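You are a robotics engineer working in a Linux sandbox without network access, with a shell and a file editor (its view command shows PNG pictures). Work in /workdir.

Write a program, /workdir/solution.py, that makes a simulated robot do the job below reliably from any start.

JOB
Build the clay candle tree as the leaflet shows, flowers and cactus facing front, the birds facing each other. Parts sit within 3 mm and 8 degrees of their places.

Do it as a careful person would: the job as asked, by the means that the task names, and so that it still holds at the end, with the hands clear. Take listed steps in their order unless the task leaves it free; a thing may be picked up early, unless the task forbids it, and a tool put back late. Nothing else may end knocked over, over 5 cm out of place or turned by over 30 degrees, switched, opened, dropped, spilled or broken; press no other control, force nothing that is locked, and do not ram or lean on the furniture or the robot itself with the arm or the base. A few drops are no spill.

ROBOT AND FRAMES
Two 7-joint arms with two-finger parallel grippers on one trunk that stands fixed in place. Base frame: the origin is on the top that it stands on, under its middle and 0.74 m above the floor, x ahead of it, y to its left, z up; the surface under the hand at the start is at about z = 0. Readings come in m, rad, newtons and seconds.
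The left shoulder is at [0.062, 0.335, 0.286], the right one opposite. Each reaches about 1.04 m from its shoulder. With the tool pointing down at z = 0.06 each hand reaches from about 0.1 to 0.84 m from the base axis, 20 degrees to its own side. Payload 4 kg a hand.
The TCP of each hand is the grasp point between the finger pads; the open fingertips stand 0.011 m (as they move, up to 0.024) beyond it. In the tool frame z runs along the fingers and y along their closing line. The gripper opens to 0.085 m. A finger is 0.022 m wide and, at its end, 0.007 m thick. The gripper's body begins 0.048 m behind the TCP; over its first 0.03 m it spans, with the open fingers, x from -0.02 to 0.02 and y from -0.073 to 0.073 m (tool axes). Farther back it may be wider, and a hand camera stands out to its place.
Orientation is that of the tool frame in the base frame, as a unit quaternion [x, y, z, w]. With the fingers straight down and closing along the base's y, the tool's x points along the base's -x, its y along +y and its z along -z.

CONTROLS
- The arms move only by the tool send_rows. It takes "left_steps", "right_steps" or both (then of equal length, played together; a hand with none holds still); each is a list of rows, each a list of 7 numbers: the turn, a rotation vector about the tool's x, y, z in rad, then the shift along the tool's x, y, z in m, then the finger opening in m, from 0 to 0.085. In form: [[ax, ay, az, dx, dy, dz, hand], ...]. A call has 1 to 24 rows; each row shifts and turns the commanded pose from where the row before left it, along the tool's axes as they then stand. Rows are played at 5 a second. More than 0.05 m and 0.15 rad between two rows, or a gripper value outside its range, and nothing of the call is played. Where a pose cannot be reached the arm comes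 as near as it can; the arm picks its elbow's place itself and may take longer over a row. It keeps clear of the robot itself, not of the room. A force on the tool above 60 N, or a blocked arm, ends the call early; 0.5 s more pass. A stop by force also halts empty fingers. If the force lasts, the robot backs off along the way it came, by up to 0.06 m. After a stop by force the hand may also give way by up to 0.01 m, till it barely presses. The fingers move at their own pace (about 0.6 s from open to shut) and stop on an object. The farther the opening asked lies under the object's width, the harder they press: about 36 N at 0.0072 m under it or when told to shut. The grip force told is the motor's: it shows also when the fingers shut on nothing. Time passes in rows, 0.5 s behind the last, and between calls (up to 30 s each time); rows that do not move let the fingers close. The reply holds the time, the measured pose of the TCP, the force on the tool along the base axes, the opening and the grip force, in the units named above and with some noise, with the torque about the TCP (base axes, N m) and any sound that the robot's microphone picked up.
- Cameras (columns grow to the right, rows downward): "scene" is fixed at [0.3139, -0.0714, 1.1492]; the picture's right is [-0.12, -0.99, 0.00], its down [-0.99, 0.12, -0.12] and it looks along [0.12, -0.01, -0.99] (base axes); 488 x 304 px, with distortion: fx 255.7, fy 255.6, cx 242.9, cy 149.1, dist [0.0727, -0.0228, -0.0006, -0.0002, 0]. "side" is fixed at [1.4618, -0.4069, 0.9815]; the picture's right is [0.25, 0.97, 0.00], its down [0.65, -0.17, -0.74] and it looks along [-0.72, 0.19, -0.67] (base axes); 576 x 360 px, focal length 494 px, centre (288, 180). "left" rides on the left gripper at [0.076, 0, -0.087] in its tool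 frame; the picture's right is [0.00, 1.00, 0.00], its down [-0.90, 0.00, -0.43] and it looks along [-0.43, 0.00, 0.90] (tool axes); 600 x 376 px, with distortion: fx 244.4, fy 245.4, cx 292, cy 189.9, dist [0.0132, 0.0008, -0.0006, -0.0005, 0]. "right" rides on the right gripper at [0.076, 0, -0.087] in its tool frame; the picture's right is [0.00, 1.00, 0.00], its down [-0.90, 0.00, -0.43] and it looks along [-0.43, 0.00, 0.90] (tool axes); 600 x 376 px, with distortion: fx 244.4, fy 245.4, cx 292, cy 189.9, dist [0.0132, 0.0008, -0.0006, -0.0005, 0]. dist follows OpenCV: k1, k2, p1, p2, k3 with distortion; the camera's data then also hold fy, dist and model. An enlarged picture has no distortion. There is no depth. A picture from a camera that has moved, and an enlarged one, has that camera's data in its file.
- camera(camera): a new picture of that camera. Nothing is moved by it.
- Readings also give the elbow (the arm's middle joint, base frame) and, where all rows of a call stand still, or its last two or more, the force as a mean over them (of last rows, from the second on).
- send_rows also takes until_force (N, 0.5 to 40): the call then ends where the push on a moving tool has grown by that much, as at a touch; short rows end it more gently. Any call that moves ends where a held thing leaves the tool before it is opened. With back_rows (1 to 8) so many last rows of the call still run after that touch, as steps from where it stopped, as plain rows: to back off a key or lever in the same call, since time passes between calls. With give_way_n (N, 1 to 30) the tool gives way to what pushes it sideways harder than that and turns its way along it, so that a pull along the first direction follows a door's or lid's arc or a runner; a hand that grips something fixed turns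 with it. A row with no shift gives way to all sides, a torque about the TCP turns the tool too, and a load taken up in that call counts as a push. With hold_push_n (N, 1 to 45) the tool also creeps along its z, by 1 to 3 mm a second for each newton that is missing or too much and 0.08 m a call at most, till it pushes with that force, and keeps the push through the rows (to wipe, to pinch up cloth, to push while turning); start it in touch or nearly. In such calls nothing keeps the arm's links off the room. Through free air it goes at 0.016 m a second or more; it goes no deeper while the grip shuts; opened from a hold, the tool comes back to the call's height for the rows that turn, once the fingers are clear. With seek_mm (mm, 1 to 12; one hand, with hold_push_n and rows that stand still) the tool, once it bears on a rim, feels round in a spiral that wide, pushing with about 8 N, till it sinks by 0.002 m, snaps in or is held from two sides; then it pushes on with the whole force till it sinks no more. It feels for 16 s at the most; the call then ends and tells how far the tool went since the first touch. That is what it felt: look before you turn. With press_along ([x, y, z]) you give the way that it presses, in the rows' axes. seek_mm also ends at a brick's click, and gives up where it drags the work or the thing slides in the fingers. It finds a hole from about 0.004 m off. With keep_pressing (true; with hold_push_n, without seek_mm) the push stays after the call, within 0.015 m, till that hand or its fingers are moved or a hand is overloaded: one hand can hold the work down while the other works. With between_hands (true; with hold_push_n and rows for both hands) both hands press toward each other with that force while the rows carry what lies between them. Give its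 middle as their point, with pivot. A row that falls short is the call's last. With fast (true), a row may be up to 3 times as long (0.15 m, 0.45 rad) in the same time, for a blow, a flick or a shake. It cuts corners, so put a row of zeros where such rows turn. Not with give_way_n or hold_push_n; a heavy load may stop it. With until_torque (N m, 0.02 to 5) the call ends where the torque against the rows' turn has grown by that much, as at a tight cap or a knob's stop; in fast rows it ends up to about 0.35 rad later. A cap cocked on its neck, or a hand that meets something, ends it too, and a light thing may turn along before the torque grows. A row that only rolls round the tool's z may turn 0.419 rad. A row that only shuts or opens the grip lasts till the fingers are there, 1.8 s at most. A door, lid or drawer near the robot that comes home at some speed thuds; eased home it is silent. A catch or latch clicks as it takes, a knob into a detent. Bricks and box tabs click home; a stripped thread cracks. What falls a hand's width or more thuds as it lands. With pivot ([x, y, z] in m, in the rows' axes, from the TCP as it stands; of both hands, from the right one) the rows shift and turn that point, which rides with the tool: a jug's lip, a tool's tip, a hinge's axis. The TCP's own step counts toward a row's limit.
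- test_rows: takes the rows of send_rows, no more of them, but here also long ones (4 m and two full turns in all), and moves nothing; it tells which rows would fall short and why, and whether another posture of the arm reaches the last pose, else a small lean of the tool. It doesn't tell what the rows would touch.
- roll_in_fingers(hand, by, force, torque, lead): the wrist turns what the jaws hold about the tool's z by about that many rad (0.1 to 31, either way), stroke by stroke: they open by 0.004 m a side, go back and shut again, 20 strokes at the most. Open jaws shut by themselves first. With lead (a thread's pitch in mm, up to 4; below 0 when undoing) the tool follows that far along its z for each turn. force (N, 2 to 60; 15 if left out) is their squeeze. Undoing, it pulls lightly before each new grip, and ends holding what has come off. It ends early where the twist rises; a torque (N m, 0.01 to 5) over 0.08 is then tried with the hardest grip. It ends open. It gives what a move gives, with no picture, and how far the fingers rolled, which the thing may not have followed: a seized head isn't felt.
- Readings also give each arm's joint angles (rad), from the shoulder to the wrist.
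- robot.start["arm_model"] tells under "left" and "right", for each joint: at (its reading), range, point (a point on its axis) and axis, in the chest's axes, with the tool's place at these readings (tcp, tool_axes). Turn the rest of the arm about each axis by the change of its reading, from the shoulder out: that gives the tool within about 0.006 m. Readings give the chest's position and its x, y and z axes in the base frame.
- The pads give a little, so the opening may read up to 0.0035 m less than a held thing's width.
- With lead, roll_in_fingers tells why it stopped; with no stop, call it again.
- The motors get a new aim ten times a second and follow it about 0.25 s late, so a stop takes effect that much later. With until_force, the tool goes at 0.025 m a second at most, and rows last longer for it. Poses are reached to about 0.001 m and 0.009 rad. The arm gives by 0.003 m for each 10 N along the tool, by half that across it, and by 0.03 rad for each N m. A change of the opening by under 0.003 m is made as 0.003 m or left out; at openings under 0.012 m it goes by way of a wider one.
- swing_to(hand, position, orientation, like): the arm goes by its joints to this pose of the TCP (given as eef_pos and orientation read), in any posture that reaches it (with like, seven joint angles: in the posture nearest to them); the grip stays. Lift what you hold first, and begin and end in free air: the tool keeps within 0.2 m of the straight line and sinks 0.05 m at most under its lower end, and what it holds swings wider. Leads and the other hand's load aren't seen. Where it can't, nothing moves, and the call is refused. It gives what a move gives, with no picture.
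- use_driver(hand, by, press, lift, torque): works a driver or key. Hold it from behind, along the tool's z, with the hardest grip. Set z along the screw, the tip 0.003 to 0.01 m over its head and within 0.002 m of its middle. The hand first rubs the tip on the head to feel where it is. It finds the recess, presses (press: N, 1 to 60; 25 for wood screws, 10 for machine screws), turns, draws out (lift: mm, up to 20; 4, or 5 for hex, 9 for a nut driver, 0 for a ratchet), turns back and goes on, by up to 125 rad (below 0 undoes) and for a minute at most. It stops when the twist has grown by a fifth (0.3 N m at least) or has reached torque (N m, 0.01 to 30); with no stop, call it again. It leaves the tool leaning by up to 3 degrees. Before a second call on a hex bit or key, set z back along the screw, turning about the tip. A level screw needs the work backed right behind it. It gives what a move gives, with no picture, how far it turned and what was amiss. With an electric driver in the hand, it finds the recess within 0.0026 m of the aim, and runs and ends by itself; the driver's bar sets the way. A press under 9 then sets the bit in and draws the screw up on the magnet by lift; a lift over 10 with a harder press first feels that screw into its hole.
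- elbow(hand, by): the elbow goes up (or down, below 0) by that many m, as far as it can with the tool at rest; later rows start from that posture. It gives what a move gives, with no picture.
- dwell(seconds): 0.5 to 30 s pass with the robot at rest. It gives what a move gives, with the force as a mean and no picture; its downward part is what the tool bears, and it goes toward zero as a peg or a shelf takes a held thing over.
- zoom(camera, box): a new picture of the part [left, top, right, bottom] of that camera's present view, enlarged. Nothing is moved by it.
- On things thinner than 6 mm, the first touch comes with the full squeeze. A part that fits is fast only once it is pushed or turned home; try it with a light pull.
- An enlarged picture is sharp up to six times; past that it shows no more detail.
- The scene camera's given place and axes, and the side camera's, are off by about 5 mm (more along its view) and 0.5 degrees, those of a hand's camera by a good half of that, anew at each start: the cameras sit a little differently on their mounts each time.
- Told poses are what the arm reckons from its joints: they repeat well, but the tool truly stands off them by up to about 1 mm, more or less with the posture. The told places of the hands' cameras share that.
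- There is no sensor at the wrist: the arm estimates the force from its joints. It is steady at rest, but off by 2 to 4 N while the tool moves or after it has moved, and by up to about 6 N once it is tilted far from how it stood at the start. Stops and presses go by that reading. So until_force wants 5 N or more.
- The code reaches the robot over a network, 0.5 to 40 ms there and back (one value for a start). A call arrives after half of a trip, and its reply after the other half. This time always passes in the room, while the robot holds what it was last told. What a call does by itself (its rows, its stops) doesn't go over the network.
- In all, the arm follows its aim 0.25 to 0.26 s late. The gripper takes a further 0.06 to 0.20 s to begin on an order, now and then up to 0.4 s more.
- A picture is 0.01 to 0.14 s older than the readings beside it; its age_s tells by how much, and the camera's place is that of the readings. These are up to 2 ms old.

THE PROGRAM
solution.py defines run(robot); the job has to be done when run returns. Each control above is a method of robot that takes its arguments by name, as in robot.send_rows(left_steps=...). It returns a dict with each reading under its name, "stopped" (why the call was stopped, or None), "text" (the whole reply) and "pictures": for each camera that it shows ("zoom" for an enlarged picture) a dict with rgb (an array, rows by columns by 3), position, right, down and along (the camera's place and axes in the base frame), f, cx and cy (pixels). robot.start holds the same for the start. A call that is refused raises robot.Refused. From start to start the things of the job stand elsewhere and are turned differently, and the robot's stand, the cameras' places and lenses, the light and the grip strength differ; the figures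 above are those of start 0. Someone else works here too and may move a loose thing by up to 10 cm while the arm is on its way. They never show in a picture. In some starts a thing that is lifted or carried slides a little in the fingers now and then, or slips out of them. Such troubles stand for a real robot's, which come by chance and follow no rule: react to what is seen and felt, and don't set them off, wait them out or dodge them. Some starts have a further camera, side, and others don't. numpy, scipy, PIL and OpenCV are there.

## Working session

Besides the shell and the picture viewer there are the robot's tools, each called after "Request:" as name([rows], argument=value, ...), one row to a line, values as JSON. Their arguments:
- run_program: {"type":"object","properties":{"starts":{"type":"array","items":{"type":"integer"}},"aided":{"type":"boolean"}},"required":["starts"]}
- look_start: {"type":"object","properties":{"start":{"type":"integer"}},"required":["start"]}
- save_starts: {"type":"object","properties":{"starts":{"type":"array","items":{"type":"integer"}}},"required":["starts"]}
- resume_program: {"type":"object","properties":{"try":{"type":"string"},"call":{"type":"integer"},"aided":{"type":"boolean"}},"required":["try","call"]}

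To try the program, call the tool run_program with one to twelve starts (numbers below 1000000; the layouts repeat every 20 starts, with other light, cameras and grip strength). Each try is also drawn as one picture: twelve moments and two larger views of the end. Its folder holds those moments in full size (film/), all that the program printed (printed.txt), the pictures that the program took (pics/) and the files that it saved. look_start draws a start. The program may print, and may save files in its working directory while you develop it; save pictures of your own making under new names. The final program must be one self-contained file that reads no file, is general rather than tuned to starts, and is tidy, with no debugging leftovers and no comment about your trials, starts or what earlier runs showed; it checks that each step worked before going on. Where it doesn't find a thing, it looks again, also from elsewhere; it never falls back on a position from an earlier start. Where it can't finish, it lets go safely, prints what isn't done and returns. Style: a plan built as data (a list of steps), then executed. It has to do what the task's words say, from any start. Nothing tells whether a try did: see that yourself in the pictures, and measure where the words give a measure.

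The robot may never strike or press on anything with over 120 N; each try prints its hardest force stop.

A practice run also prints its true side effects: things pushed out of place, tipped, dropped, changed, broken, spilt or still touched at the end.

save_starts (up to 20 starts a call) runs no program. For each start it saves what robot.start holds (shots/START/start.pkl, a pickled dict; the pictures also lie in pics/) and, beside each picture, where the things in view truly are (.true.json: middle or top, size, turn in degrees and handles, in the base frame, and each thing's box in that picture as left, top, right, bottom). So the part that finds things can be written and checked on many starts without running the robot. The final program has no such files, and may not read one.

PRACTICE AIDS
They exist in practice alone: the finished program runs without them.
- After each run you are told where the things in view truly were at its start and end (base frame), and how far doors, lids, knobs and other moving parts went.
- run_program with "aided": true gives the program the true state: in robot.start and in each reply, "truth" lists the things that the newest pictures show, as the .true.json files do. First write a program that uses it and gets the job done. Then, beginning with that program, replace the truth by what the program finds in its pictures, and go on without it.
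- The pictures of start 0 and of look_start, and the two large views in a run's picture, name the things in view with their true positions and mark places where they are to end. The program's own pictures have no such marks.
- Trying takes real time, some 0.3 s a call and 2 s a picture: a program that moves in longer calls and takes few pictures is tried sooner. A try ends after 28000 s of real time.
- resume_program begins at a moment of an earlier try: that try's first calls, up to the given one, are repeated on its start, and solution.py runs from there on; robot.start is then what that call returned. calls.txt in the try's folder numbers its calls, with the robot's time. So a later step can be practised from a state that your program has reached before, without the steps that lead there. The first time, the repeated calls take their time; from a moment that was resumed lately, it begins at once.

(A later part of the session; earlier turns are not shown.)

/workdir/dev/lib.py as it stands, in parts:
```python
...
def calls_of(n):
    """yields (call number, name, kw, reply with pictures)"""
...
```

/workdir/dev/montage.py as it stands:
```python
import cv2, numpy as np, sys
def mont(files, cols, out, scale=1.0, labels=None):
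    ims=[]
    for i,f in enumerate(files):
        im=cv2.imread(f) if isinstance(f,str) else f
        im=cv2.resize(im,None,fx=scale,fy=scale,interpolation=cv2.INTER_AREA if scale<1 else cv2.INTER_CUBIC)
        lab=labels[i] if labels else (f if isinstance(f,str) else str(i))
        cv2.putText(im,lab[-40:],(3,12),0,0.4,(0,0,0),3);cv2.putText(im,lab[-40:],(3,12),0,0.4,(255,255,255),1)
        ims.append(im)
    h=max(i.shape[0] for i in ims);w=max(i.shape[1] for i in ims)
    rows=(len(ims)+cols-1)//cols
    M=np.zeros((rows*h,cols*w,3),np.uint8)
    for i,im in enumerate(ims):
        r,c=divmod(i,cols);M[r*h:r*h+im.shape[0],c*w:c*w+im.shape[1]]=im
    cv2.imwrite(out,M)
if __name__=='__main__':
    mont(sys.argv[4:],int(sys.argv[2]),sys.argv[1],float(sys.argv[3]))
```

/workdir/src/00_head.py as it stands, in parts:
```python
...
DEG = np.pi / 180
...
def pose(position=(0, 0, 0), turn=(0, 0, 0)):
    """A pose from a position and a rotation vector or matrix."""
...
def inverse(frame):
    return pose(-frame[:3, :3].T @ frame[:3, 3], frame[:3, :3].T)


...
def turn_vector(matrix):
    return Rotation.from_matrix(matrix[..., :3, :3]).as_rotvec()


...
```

```bash
cd /workdir/runs/010_start9 && sed -n '/STEP cactus/,$p' log.txt | grep -v -e furniture | sed 's/ at \[.*yaw/ yaw/;s/  */ /g' | cut -c1-150 | awk 'NR<=30 || /STEP long/{f=1} /STEP left pine/{f=0} f||/STEP|PLACED|SETB|STOP|REFU/' | head -150
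```

```text
 46 60.2 STEP cactus cpu 19
 47 66.2 swing r [0.65,0.69,0.,1.7,-0.27,1.22,-0.37] off 0.00 [288.,-55.,110.]
 48 67.3 grip r 0.033 -> 0.0329 drift [-0.1,0.,-0.5][-0.,0.1,-0.1]
 50 67.3 fit cactus 1 agree 1.00 moved [1.,1.9,0.1][-0.,0.,-8.3] sd [0.27,0.06,0.29] yaw 14.2 lean 0.0
 51 69.0 straight r 1.1 err [-0.1,-0.3,-0.3] [-0.1,0.1,0.] F [1.5,-1.7,-0.4] 
 52 72.8 straight r 81.2 err [-0.3,0.1,-0.6] [-0.2,0.1,0.] F [1.7,-0.9,1.7] {'until_force': 8}
 53 73.5 straight r 0.7 err [0.6,0.4,0.8] [0.1,-0.5,-0.] F [0.7,-1.3,0.5] 
 54 74.3 straight r 1.1 err [-0.1,-0.1,-0.8] [0.4,0.3,-0.1] F [1.4,-1.,0.8] 
 55 75.0 straight r 0.8 err [0.,0.2,0.5] [-0.1,0.1,0.] F [1.,-1.1,-0.4] 
 56 76.2 grip r 0 -> 0.0192 drift [0.1,-0.,0.1][0.,0.,0.]
 57 76.2 fit cactus 1 agree 0.81 moved [0.5,0.1,0.][-0.,-0.,0.6] sd [0.18,0.04,0.] yaw 14.8 lean 0.0
 58 77.9 straight r 81.1 err [-0.3,-0.4,0.3] [-0.1,0.,0.] F [1.3,-0.4,-1.2] 
 59 84.0 swing r [0.39,0.56,0.,1.3,0.04,1.78,0.09] off 0.01 [413.,-197.,283.]
 60 85.3 swing r [0.31,0.65,0.,1.35,0.16,1.65,0.28] off 0.01 [448.,-256.,224.]
 61 86.7 swing r [0.31,0.76,0.,1.46,0.16,1.43,0.25] off 0.01 [449.,-255.,134.]
 62 86.7 fit cactus 1 agree 0.79 moved [-0.6,0.8,-0.2][0.2,0.7,-0.2] sd [0.47,0.37,0.21] yaw 50.7 lean 0.8
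 62 86.7 in hand [8.4,-0.6,29.4] change [-0.6,0.8,-0.2][0.2,0.7,-0.2]
 62 86.7 fit foot 1 agree 0.92 moved [0.1,-0.,-0.2][-0.,0.,0.] sd [0.19,0.09,0.25] yaw 51.0 lean 0.1
 63 88.3 straight r 64.3 err [-0.8,-0.,-0.6] [-0.4,-0.1,0.1] F [0.6,-1.3,1.4] 
 64 89.1 straight r 1.0 err [0.4,0.4,0.9] [0.2,-0.,0.1] F [0.3,-1.4,-0.1] 
 65 89.8 straight r 1.0 err [0.2,0.4,-0.5] [0.,0.1,0.1] F [0.2,-1.3,0.3] 
 66 90.6 straight r 0.7 err [0.7,-0.6,0.4] [0.2,-0.,0.1] F [0.1,-1.2,-0.3] 
 67 90.6 fit cactus 1 agree 0.76 moved [-0.2,-0.1,-0.2][0.1,-0.1,-0.1] sd [0.25,0.21,0.12] yaw 51.1 lean 0.3
 67 90.6 in hand [8.4,-0.5,29.7] change [-0.2,-0.1,-0.2][0.1,-0.1,-0.1]
 67 90.6 fit foot 2 agree 0.92 moved [-0.,-0.1,-0.3][-0.,0.,-0.1] sd [0.12,0.06,0.12] yaw 50.9 lean 0.1
 68 91.6 straight r 1.1 err [-0.9,0.,0.5] [-0.2,-0.2,-0.3] F [0.7,-1.5,0.2] 
 69 92.4 straight r 1.0 err [0.2,0.2,-0.8] [0.3,0.1,0.1] F [0.6,-1.1,1.3] 
 70 93.1 straight r 0.9 err [0.1,0.4,0.3] [-0.2,-0.2,0.1] F [0.7,-1.6,0.8] 
 71 93.9 straight r 0.5 err [0.5,-0.9,0.1] [-0.1,-0.1,0.1] F [0.3,-1.2,1.] 
 72 95.2 straight r 16.8 err [-0.3,0.3,-0.] [-0.,0.3,-0.1] F [0.9,-1.8,2.4] {'until_force': 6}
 73 96.1 grip r 0.033 -> 0.0333 drift [0.,-0.,0.1][0.,-0.,0.1]
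 74 97.7 straight r 81.6 err [-0.2,-0.1,0.6] [0.1,-0.1,-0.1] F [-0.3,-0.5,-1.4] 
 75 97.7 fit cactus 1 agree 1.00 moved [0.3,0.5,0.][-0.,-0.1,0.3] sd [0.27,0.2,0.39] yaw 51.3 lean 0.2
 75 97.7 PLACED cactus [0.3,0.5,0.][-0.,-0.1,0.3]
 75 97.7 STEP left pineapple cpu 25
 103 139.7 PLACED left pineapple [-0.2,-0.2,0.4][-0.1,0.1,0.]
 103 139.7 STEP right pineapple cpu 31
 136 190.6 PLACED right pineapple [0.4,0.1,0.6][0.,-0.,0.]
 136 190.6 STEP long bough cpu 43
 137 194.1 swing r [1.24,-0.15,0.,2.,0.26,1.36,1.32] off 0.07 [206.,-144.,318.]
 138 194.1 notice -short_bough[445,-73]0.63
 142 199.0 swing r [2.,-0.32,0.,2.11,0.23,1.21,2.12] off 0.06 [26.,-102.,317.]
 144 199.0 notice +long_bough[454,-92]0.51
 146 204.5 swing l [0.23,0.32,0.02,1.67,0.09,0.9,0.71] off 0.01 [554.,245.,258.]
 147 207.9 swing l [0.83,0.6,0.,1.94,0.19,0.09,-0.21] off 0.11 [450.,-88.,107.]
 147 207.9 swing l [0.83,0.6,0.,1.94,0.19,0.09,-0.21] off 0.11 [450.,-88.,107.]
 148 209.0 grip l 0.051000000000000004 -> 0.0514 drift [-0.2,0.,0.][0.,0.,0.]
 150 209.0 fit long bough 1 agree 0.96 moved [0.2,0.5,-0.8][-0.,0.,-0.1] sd [0.12,0.12,0.25] yaw -45.6 lean 0.0
 151 210.3 straight l 1.0 err [-0.,-0.1,0.4] [0.1,-0.3,-0.2] F [-1.9,-2.4,1.3] 
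 152 214.0 straight l 77.9 err [0.3,1.,0.5] [-0.1,0.2,-0.2] F [-0.2,-1.7,1.3] {'until_force': 8}
 153 214.7 straight l 1.1 err [-0.2,-0.5,0.4] [-0.1,0.2,0.4] F [-0.3,-0.6,1.3] 
 154 215.4 straight l 0.7 err [-0.5,-0.1,-1.] [0.1,-0.3,-0.2] F [-0.4,-2.3,2.8] 
 155 216.2 straight l 1.1 err [-0.,0.6,0.4] [-0.1,0.1,0.3] F [-1.5,-3.6,0.5] 
 156 217.6 grip l 0 -> 0.0381 drift [0.5,-0.1,0.3][0.2,-0.1,0.2]
 157 217.6 fit long bough 1 agree 0.97 moved [0.3,-0.2,0.][0.,0.,-0.1] sd [0.1,0.1,0.] yaw -45.7 lean 0.0
 158 219.1 straight l 77.1 err [-0.2,0.7,0.2] [0.1,-0.,-0.1] F [-1.3,-0.3,-2.3] 
 159 224.7 swing l [0.78,0.68,-0.,1.01,-0.3,1.28,1.03] off 0.06 [442.,-179.,281.]
 160 227.1 swing l [0.77,0.79,0.,0.95,-0.53,1.37,1.57] off 0.04 [400.,-216.,260.]
 161 227.1 fit long bough 1 agree 0.88 moved [1.4,-0.,-0.4][0.,0.1,-0.] sd [0.15,0.12,0.24] yaw -128.9 lean 0.1
 161 227.1 in hand [-8.5,0.8,31.1] change [1.4,-0.,-0.4][0.,0.1,-0.]
 161 227.1 fit foot 1 agree 0.60 moved [0.6,-0.3,0.][-0.,-0.,0.2] sd [0.39,0.37,0.68] yaw 51.2 lean 0.1
 162 228.3 straight l 20.4 err [-0.,1.2,-0.1] [0.1,0.,0.] F [-1.4,-0.5,-2.1] 
 163 229.2 straight l 1.2 err [-0.1,-1.1,0.1] [0.1,-0.,-0.1] F [-2.,0.2,-3.4] 
 164 229.9 straight l 1.1 err [0.4,0.3,0.5] [-0.3,-0.2,-0.1] F [-2.6,0.5,-2.1] 
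 165 230.6 straight l 0.7 err [-0.2,0.1,-0.5] [0.1,-0.,-0.1] F [-2.9,-0.3,-2.6] 
 166 230.6 fit long bough 1 agree 0.91 moved [0.4,-0.2,-0.3][0.1,0.1,-0.] sd [0.13,0.12,0.23] yaw -129.0 lean 0.3
 166 230.6 in hand [-8.3,1.1,31.5] change [0.4,-0.2,-0.3][0.1,0.1,-0.]
 166 230.6 fit foot 2 agree 0.72 moved [-0.2,-0.,-0.][-0.,0.,0.1] sd [0.22,0.22,0.35] yaw 51.3 lean 0.1
 167 231.6 straight l 0.9 err [0.1,0.3,-0.1] [0.2,-0.2,0.3] F [-2.5,-0.6,-1.3] 
 169 238.1 straight l 132.6 err [-1.,-1.1,0.2] [-0.1,-0.2,0.2] F [-0.6,3.,0.5] {'until_force': 6}
 170 239.1 grip l 0.051000000000000004 -> 0.0511 drift [1.3,-0.2,0.8][0.,0.6,0.3]
 171 241.2 straight l 154.1 err [0.3,-0.1,0.2] [0.2,-0.2,-0.] F [-2.,-0.6,-1.2] 
 172 241.2 fit long bough 1 agree 0.91 moved [0.8,0.4,-0.8][0.3,0.1,-0.2] sd [0.22,0.2,0.32] yaw -128.9 lean 0.4
 172 241.2 PLACED long bough [0.8,0.4,-0.8][0.3,0.1,-0.2]
 172 241.2 STEP left yellow flower cpu 49
 173 244.7 swing l [0.,0.05,0.,1.4,0.,1.7,1.58] off 0.03 [390.,329.,434.]
 174 248.4 swing r [0.99,0.21,-0.02,1.81,0.14,1.13,1.23] off 0.00 [287.,-38.,254.]
 175 251.8 swing r [0.05,0.73,0.,1.52,0.07,1.06,0.31] off 0.00 [534.,-323.,97.]
 175 251.8 swing r [0.05,0.73,0.,1.52,0.07,1.06,0.31] off 0.00 [534.,-323.,97.]
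 176 252.8 grip r 0.033 -> 0.0333 drift [-0.1,0.1,0.2][0.,0.,0.]
 178 252.8 fit yellow flower 1 agree 0.99 moved [-4.1,-3.2,0.3][-0.,-0.,-9.3] sd [0.27,0.14,0.48] yaw 13.2 lean 0.0
 179 254.3 straight r 5.4 err [0.4,-0.3,-0.2] [0.1,-0.,0.] F [0.,0.5,-0.3] 
 180 257.6 straight r 68.4 err [-0.2,0.,0.3] [-0.3,-0.2,0.2] F [-0.2,0.6,0.1] {'until_force': 8}
 181 258.3 straight r 0.4 err [-0.1,-0.1,0.2] [0.1,0.1,0.1] F [-0.5,0.3,-0.7] 
 182 259.3 grip r 0 -> 0.0199 drift [0.,0.,0.1][0.,0.,0.]
 183 259.3 fit yellow flower 1 agree 0.89 moved [0.6,-0.2,-0.][0.,-0.,0.1] sd [0.08,0.05,0.] yaw 13.4 lean 0.0
 184 260.8 straight r 68.5 err [-0.1,0.,-0.1] [0.1,-0.,-0.3] F [0.9,0.9,-2.1] 
 185 262.8 swing r [0.45,0.45,0.,1.68,0.08,1.17,0.4] off 0.01 [430.,-176.,194.]
 186 262.8 fit yellow flower 1 agree 0.87 moved [-1.,0.6,-0.2][-0.1,0.7,0.2] sd [0.47,0.58,0.73] yaw 50.9 lean 0.9
 186 262.8 in hand [2.7,-0.4,28.6] change [-1.,0.6,-0.2][-0.1,0.7,0.2]
 186 262.8 fit foot 1 agree 0.91 moved [-0.2,0.1,0.4][-0.,0.,-0.4] sd [0.17,0.2,0.4] yaw 50.9 lean 0.1
 186 262.8 fit long bough 1 agree 0.87 moved [-0.,-0.,0.1][-0.2,-0.4,0.5] sd [0.18,0.18,0.24] yaw -128.9 lean 0.3
 187 264.5 straight r 51.9 err [0.6,-0.5,-1.] [-0.1,0.3,0.2] F [-0.3,-0.4,0.] 
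 188 265.2 straight r 1.3 err [0.2,0.7,0.7] [0.1,-0.3,0.2] F [0.3,-0.4,-1.] 
 189 265.9 straight r 1.0 err [-0.4,-0.7,-0.7] [-0.1,0.3,0.1] F [0.4,0.4,-0.7] 
 190 266.7 straight r 1.1 err [0.6,0.3,0.9] [0.,-0.3,-0.3] F [0.2,-0.1,-1.6] 
 191 266.7 fit yellow flower 1 agree 0.88 moved [0.7,0.7,0.][0.5,-0.8,-0.3] sd [0.22,0.27,0.32] yaw 50.4 lean 0.8
 191 266.7 in hand [3.4,-1.1,28.5] change [0.7,0.7,0.][0.5,-0.8,-0.3]
 191 266.7 fit foot 2 agree 0.90 moved [0.3,0.2,0.2][0.,-0.,0.2] sd [0.08,0.1,0.17] yaw 51.1 lean 0.1
 191 266.7 fit long bough 2 agree 0.85 moved [0.1,-0.2,-0.][-0.1,-0.,-0.3] sd [0.1,0.1,0.11] yaw -129.0 lean 0.3
 192 267.9 straight r 1.1 err [-0.4,0.2,-1.] [0.1,0.4,-0.2] F [0.7,0.1,0.] 
 193 268.7 straight r 1.1 err [-0.,-0.9,0.1] [-0.1,-0.4,0.4] F [0.2,-0.2,-0.9] 
 194 269.4 straight r 0.9 err [-0.5,0.4,0.] [0.,0.3,-0.1] F [0.6,-0.4,-0.6] 
 195 270.1 straight r 0.7 err [0.4,0.6,0.] [0.3,-0.3,-0.2] F [0.1,-0.4,-0.3] 
 196 271.5 straight r 16.7 err [0.1,0.1,0.5] [0.,-0.2,0.2] F [1.6,2.,1.7] {'until_force': 6}
 197 272.4 grip r 0.033 -> 0.0329 drift [-0.2,0.,0.][0.1,-0.3,-0.]
 198 273.8 straight r 68.6 err [0.2,-0.4,0.5] [0.,0.,0.] F [-0.7,-0.2,-1.] 
 199 273.8 fit yellow flower 1 agree 1.00 moved [-0.,-0.4,0.6][0.1,-0.4,-0.4] sd [0.28,0.35,0.61] yaw 50.6 lean 0.1
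 199 273.8 PLACED left yellow flower [-0.,-0.4,0.6][0.1,-0.4,-0.4]
 199 273.8 STEP right yellow flower cpu 52
 200 275.8 swing r [0.66,0.36,-0.01,1.78,0.14,1.15,0.52] off 0.02 [372.,-129.,205.]
 201 278.2 swing r [1.31,0.33,0.,2.36,0.29,0.56,0.79] off 0.04 [166.,-104.,97.]
 202 278.9 grip r 0.033 -> 0.0329 drift [0.3,0.1,-0.1][0.,0.,0.1]
 204 278.9 fit yellow flower 1 agree 0.03 moved [4.4,-0.5,-0.2][-0.,-0.,29.6] sd [0.34,0.69,0.69] yaw 164.6 lean 0.0
 206 278.9 fit yellow flower 1 agree 0.97 moved [0.3,0.1,0.3][-0.,-0.,-4.7] sd [0.19,0.22,0.49] yaw 130.3 lean 0.0
 207 280.9 straight r 10.2 err [0.6,0.1,0.4] [-0.,0.4,0.] F [0.4,0.1,-0.5] 
 208 284.2 straight r 69.0 err [-0.4,-0.5,-0.1] [0.,-0.1,-0.] F [-1.1,-0.3,0.9] {'until_force': 8}
 209 284.9 straight r 0.7 err [0.7,-0.2,-0.1] [0.,-0.1,-0.] F [-0.8,-0.6,1.] 
 210 285.9 grip r 0 -> 0.0199 drift [-0.1,-0.1,0.1][0.,0.,0.]
 211 285.9 fit yellow flower 1 agree 0.83 moved [0.,0.7,0.][0.,-0.,0.1] sd [0.07,0.07,0.] yaw 130.4 lean 0.0
 212 287.4 straight r 68.8 err [-0.9,0.9,0.7] [0.,-0.1,-0.] F [-0.6,-0.5,-1.4] 
 213 290.8 swing r [0.56,0.14,-0.01,1.91,0.13,1.24,0.61] off 0.01 [328.,-203.,256.]
 214 292.1 swing r [0.31,0.26,0.,1.98,0.12,1.06,0.51] off 0.01 [362.,-264.,194.]
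 215 292.1 fit yellow flower 1 agree 0.85 moved [-2.1,-0.1,-1.][0.2,0.2,-0.3] sd [0.51,0.68,0.67] yaw 50.7 lean 0.4
 215 292.1 in hand [1.7,-0.9,29.4] change [-2.1,-0.1,-1.][0.2,0.2,-0.3]
 215 292.1 fit foot 1 agree 0.94 moved [-0.2,0.,-0.2][-0.,0.2,0.2] sd [0.11,0.13,0.38] yaw 51.3 lean 0.1
 215 292.1 fit long bough 1 agree 0.93 moved [0.1,0.1,0.][-0.2,0.4,-0.2] sd [0.18,0.18,0.27] yaw -128.9 lean 0.1
 216 293.8 straight r 51.0 err [-0.1,0.5,0.3] [0.2,0.1,0.3] F [-0.3,-0.4,0.] 
 217 294.5 straight r 0.6 err [0.2,-0.7,-0.1] [-0.3,0.1,-0.3] F [-0.9,0.6,-0.3] 
 218 295.2 straight r 0.7 err [-0.2,0.4,-0.1] [0.2,0.2,0.3] F [-0.6,0.2,-0.4] 
 219 296.0 straight r 0.5 err [0.1,-0.8,-0.] [-0.,-0.4,-0.2] F [-0.4,0.6,-0.1] 
 220 296.0 fit yellow flower 1 agree 0.00 moved [0.,0.,0.][0.,0.,0.] sd [0.7,0.7,0.7] yaw 50.8 lean 0.3
 220 296.0 SETBACK the part does not sit in the fingers as it should
 220 296.0 STEP right yellow flower cpu 55
 221 297.6 swing r [0.31,0.25,0.,1.98,0.11,1.05,0.52] off 0.02 [363.,-263.,195.]
 222 297.6 fit yellow flower 1 agree 0.84 moved [-0.3,-0.2,-0.4][0.,-0.4,0.1] sd [0.52,0.7,0.68] yaw 50.9 lean 0.3
 222 297.6 in hand [1.5,-0.8,29.9] change [-0.3,-0.2,-0.4][0.,-0.4,0.1]
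 222 297.6 fit foot 1 agree 0.92 moved [-0.1,0.,0.3][0.,0.1,1.2] sd [0.11,0.12,0.38] yaw 52.5 lean 0.2
 222 297.6 fit long bough 1 agree 0.92 moved [-0.,0.1,-0.][-0.1,0.3,-1.3] sd [0.18,0.18,0.27] yaw -129.0 lean 0.2
 223 299.0 straight r 51.4 err [-0.5,0.,-0.9] [0.2,-0.1,0.3] F [0.9,-0.7,1.7] 
 224 299.8 straight r 1.0 err [0.2,0.5,0.6] [0.,0.4,-0.2] F [1.,-0.1,0.5] 
 225 300.5 straight r 0.9 err [-0.1,-0.8,-0.8] [-0.3,-0.5,0.] F [0.,0.2,2.1] 
 226 301.2 straight r 1.1 err [-0.5,0.3,0.3] [0.1,0.2,-0.] F [0.3,-0.3,0.7] 
 227 301.2 fit yellow flower 1 agree 0.00 moved [0.,0.,0.][0.,0.,0.] sd [0.7,0.7,0.7] yaw 50.9 lean 0.4
 227 301.2 SETBACK the part does not sit in the fingers as it should
 227 301.2 STEP right yellow flower cpu 56
 228 302.8 swing r [0.31,0.26,0.,1.98,0.11,1.06,0.52] off 0.02 [363.,-263.,195.]
 229 302.8 fit yellow flower 1 agree 0.82 moved [-0.1,0.,0.2][0.,0.1,-0.] sd [0.53,0.69,0.68] yaw 50.9 lean 0.4
 229 302.8 in hand [1.4,-0.8,29.7] change [-0.1,0.,0.2][0.,0.1,-0.]
 229 302.8 fit foot 1 agree 0.92 moved [-0.3,-0.1,0.3][0.,0.,-0.2] sd [0.11,0.13,0.37] yaw 52.3 lean 0.3
```

```bash
cd /workdir/dev && cat > t9.py <<'E'
from lib import *
res=[];C={};last={}
for c,name,kw,rep in calls_of(sys.argv[1]):
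    if isinstance(rep,str): continue
    if name=='swing_to': h=kw['hand'];C[h]=pose(kw['position'],Rotation.from_quat(kw['orientation']).as_matrix());B=C[h];k=0
    elif name=='send_rows':
        h='left' if 'left_steps' in kw else 'right';B=last[h];k+=1
        for r in kw[h+'_steps']: C[h]=C[h]@pose(r[3:6],r[:3]);B=B@pose(r[3:6],r[:3])
    else: continue
    M=pose(rep[h+'_eef_pos'],Rotation.from_quat(rep[h+'_orientation']).as_matrix())
    res.append((k,*((M-C[h])[:3,3]*1000),*((M-B)[:3,3]*1000),*(turn_vector(M@inverse(C[h]))/DEG),*((M-last.get(h,M))[:3,3]*1000)));last[h]=M
res=np.array(res)
for k in range(0,14): r=res[res[:,0]==k];print(k,len(r),'persist',np.sqrt((r[:,1:4]**2).mean(0)).round(2),'reset',np.sqrt((r[:,4:7]**2).mean(0)).round(2),'rot',np.sqrt((r[:,7:10]**2).mean(0)).round(2))
print(res[-32:,[0,1,2,3,10,11,12]].round(1))
E
python3 t9.py 10; cd ../runs/010_start9; python3 ../../dev/montage.py ../../dev/m1.png 3 0.85 ov_0062_foot.jpg ov_0067_foot.jpg ov_0161_foot.jpg ov_0161_long*.jpg ov_0166_foot.jpg ov_0172* ov_0186_long*  ov_0191_long* ov_0191_yel* ov_0215_yel* ov_0215_foot* ov_0220*
```

```text
0 46 persist [0.32 0.3  0.32] reset [0.32 0.3  0.32] rot [0.14 0.13 0.18]
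1 14 persist [0.29 0.37 0.43] reset [0.34 0.44 0.57] rot [0.13 0.15 0.14]
2 14 persist [0.3  0.29 0.17] reset [0.4  0.53 0.46] rot [0.2  0.18 0.1 ]
3 14 persist [0.18 0.33 0.42] reset [0.35 0.51 0.46] rot [0.18 0.14 0.14]
4 14 persist [0.34 0.3  0.37] reset [0.45 0.36 0.42] rot [0.12 0.15 0.15]
5 11 persist [0.3  0.29 0.39] reset [0.4  0.23 0.59] rot [0.15 0.13 0.13]
6 11 persist [0.32 0.4  0.44] reset [0.44 0.65 0.52] rot [0.16 0.19 0.16]
7 8 persist [0.3  0.34 0.23] reset [0.31 0.41 0.36] rot [0.15 0.17 0.13]
8 8 persist [0.58 0.59 0.34] reset [0.49 0.71 0.27] rot [0.18 0.16 0.12]
9 5 persist [0.75 0.38 0.14] reset [0.29 0.22 0.35] rot [0.14 0.2  0.12]
10 4 persist [0.23 0.4  0.17] reset [0.52 0.34 0.05] rot [0.12 0.11 0.11]
11 4 persist [0.4  0.34 0.31] reset [0.44 0.58 0.41] rot [0.09 0.12 0.11]
12 0 persist [nan nan nan] reset [nan nan nan] rot [nan nan nan]
13 0 persist [nan nan nan] reset [nan nan nan] rot [nan nan nan]
[[ 4.000e+00  5.000e-01  0.000e+00  3.000e-01  1.000e+00  1.000e+00
   1.600e+00]
 [ 5.000e+00  1.000e-01  3.000e-01 -7.000e-01 -1.000e+00 -3.000e-01
  -1.700e+00]
 [ 6.000e+00  0.000e+00 -6.000e-01 -6.000e-01  4.000e-01 -1.100e+00
   1.100e+00]
 [ 7.000e+00 -5.000e-01 -2.000e-01 -5.000e-01 -5.000e-01  1.300e+00
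  -1.000e-01]
 [ 8.000e+00 -2.000e-01  5.000e-01 -5.000e-01  9.000e-01  2.000e-01
   0.000e+00]
 [ 9.000e+00 -1.000e-01  6.000e-01  0.000e+00 -3.000e-01 -6.000e-01
  -1.620e+01]
 [ 1.000e+01 -2.000e-01  4.000e-01  0.000e+00 -1.000e-01 -2.000e-01
   0.000e+00]
 [ 1.100e+01  1.000e-01 -0.000e+00  5.000e-01  3.000e-01 -2.000e-01
   6.910e+01]
 [ 0.000e+00 -3.000e-01 -5.000e-01 -2.000e-01 -6.070e+01  4.790e+01
   1.000e+01]
 [ 0.000e+00  1.000e-01 -1.000e-01 -2.000e-01 -2.052e+02  2.530e+01
  -1.082e+02]
 [ 1.000e+00 -1.000e-01  2.000e-01 -2.000e-01 -2.000e-01  3.000e-01
   0.000e+00]
 [ 2.000e+00  5.000e-01  2.000e-01  2.000e-01 -8.800e+00 -3.700e+00
   9.000e-01]
 [ 3.000e+00 -2.000e-01 -2.000e-01  1.000e-01 -1.000e+00 -6.000e-01
  -6.910e+01]
 [ 4.000e+00  5.000e-01 -4.000e-01  1.000e-01  1.100e+00  3.000e-01
   0.000e+00]
 [ 5.000e+00  5.000e-01 -5.000e-01 -0.000e+00  0.000e+00 -1.000e-01
  -1.000e-01]
 [ 6.000e+00 -3.000e-01  2.000e-01  7.000e-01 -1.600e+00  1.200e+00
   6.950e+01]
 [ 0.000e+00 -1.000e-01  3.000e-01  5.000e-01  1.717e+02 -9.610e+01
   1.585e+02]
 [ 0.000e+00  2.000e-01 -0.000e+00 -1.000e-01  3.400e+01 -6.160e+01
  -6.280e+01]
 [ 1.000e+00  1.000e-01  4.000e-01  2.000e-01  8.000e-01  1.900e+00
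  -5.070e+01]
 [ 2.000e+00  2.000e-01 -3.000e-01  0.000e+00  3.000e-01 -1.200e+00
  -4.000e-01]
 [ 3.000e+00 -0.000e+00  2.000e-01 -1.000e-01 -4.000e-01  1.100e+00
   0.000e+00]
 [ 4.000e+00  0.000e+00 -6.000e-01 -1.000e-01  3.000e-01 -1.200e+00
   1.000e-01]
 [ 0.000e+00  1.000e-01 -1.000e-01  3.000e-01  0.000e+00  7.000e-01
   5.200e+01]
 [ 1.000e+00 -3.000e-01 -3.000e-01 -5.000e-01 -3.000e-01  4.000e-01
  -5.230e+01]
 [ 2.000e+00 -0.000e+00  2.000e-01  1.000e-01  7.000e-01  5.000e-01
   1.500e+00]
 [ 3.000e+00 -1.000e-01 -6.000e-01 -6.000e-01 -3.000e-01 -1.300e+00
  -1.400e+00]
 [ 4.000e+00 -5.000e-01 -3.000e-01 -3.000e-01 -4.000e-01  1.100e+00
   1.100e+00]
 [ 0.000e+00 -1.000e-01 -5.000e-01  0.000e+00  3.000e-01 -7.000e-01
   5.130e+01]
 [ 1.000e+00 -5.000e-01 -4.000e-01 -4.000e-01  0.000e+00  2.000e-01
  -5.200e+01]
 [ 2.000e+00  1.000e-01 -1.000e-01 -1.000e-01  8.000e-01  3.000e-01
   6.000e-01]
 [ 3.000e+00 -3.000e-01 -4.000e-01 -3.000e-01 -1.100e+00 -7.000e-01
  -4.000e-01]
 [ 4.000e+00  3.000e-01 -3.000e-01 -3.000e-01  1.100e+00  5.000e-01
   2.000e-01]]/workdir/dev/t9.py:13: RuntimeWarning: Mean of empty slice.
  for k in range(0,14): r=res[res[:,0]==k];print(k,len(r),'persist',np.sqrt((r[:,1:4]**2).mean(0)).round(2),'reset',np.sqrt((r[:,4:7]**2).mean(0)).round(2),'rot',np.sqrt((r[:,7:10]**2).mean(0)).round(2))
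numpy/_core/_methods.py:136: RuntimeWarning: invalid value encountered in divide
  ret = um.true_divide(
```

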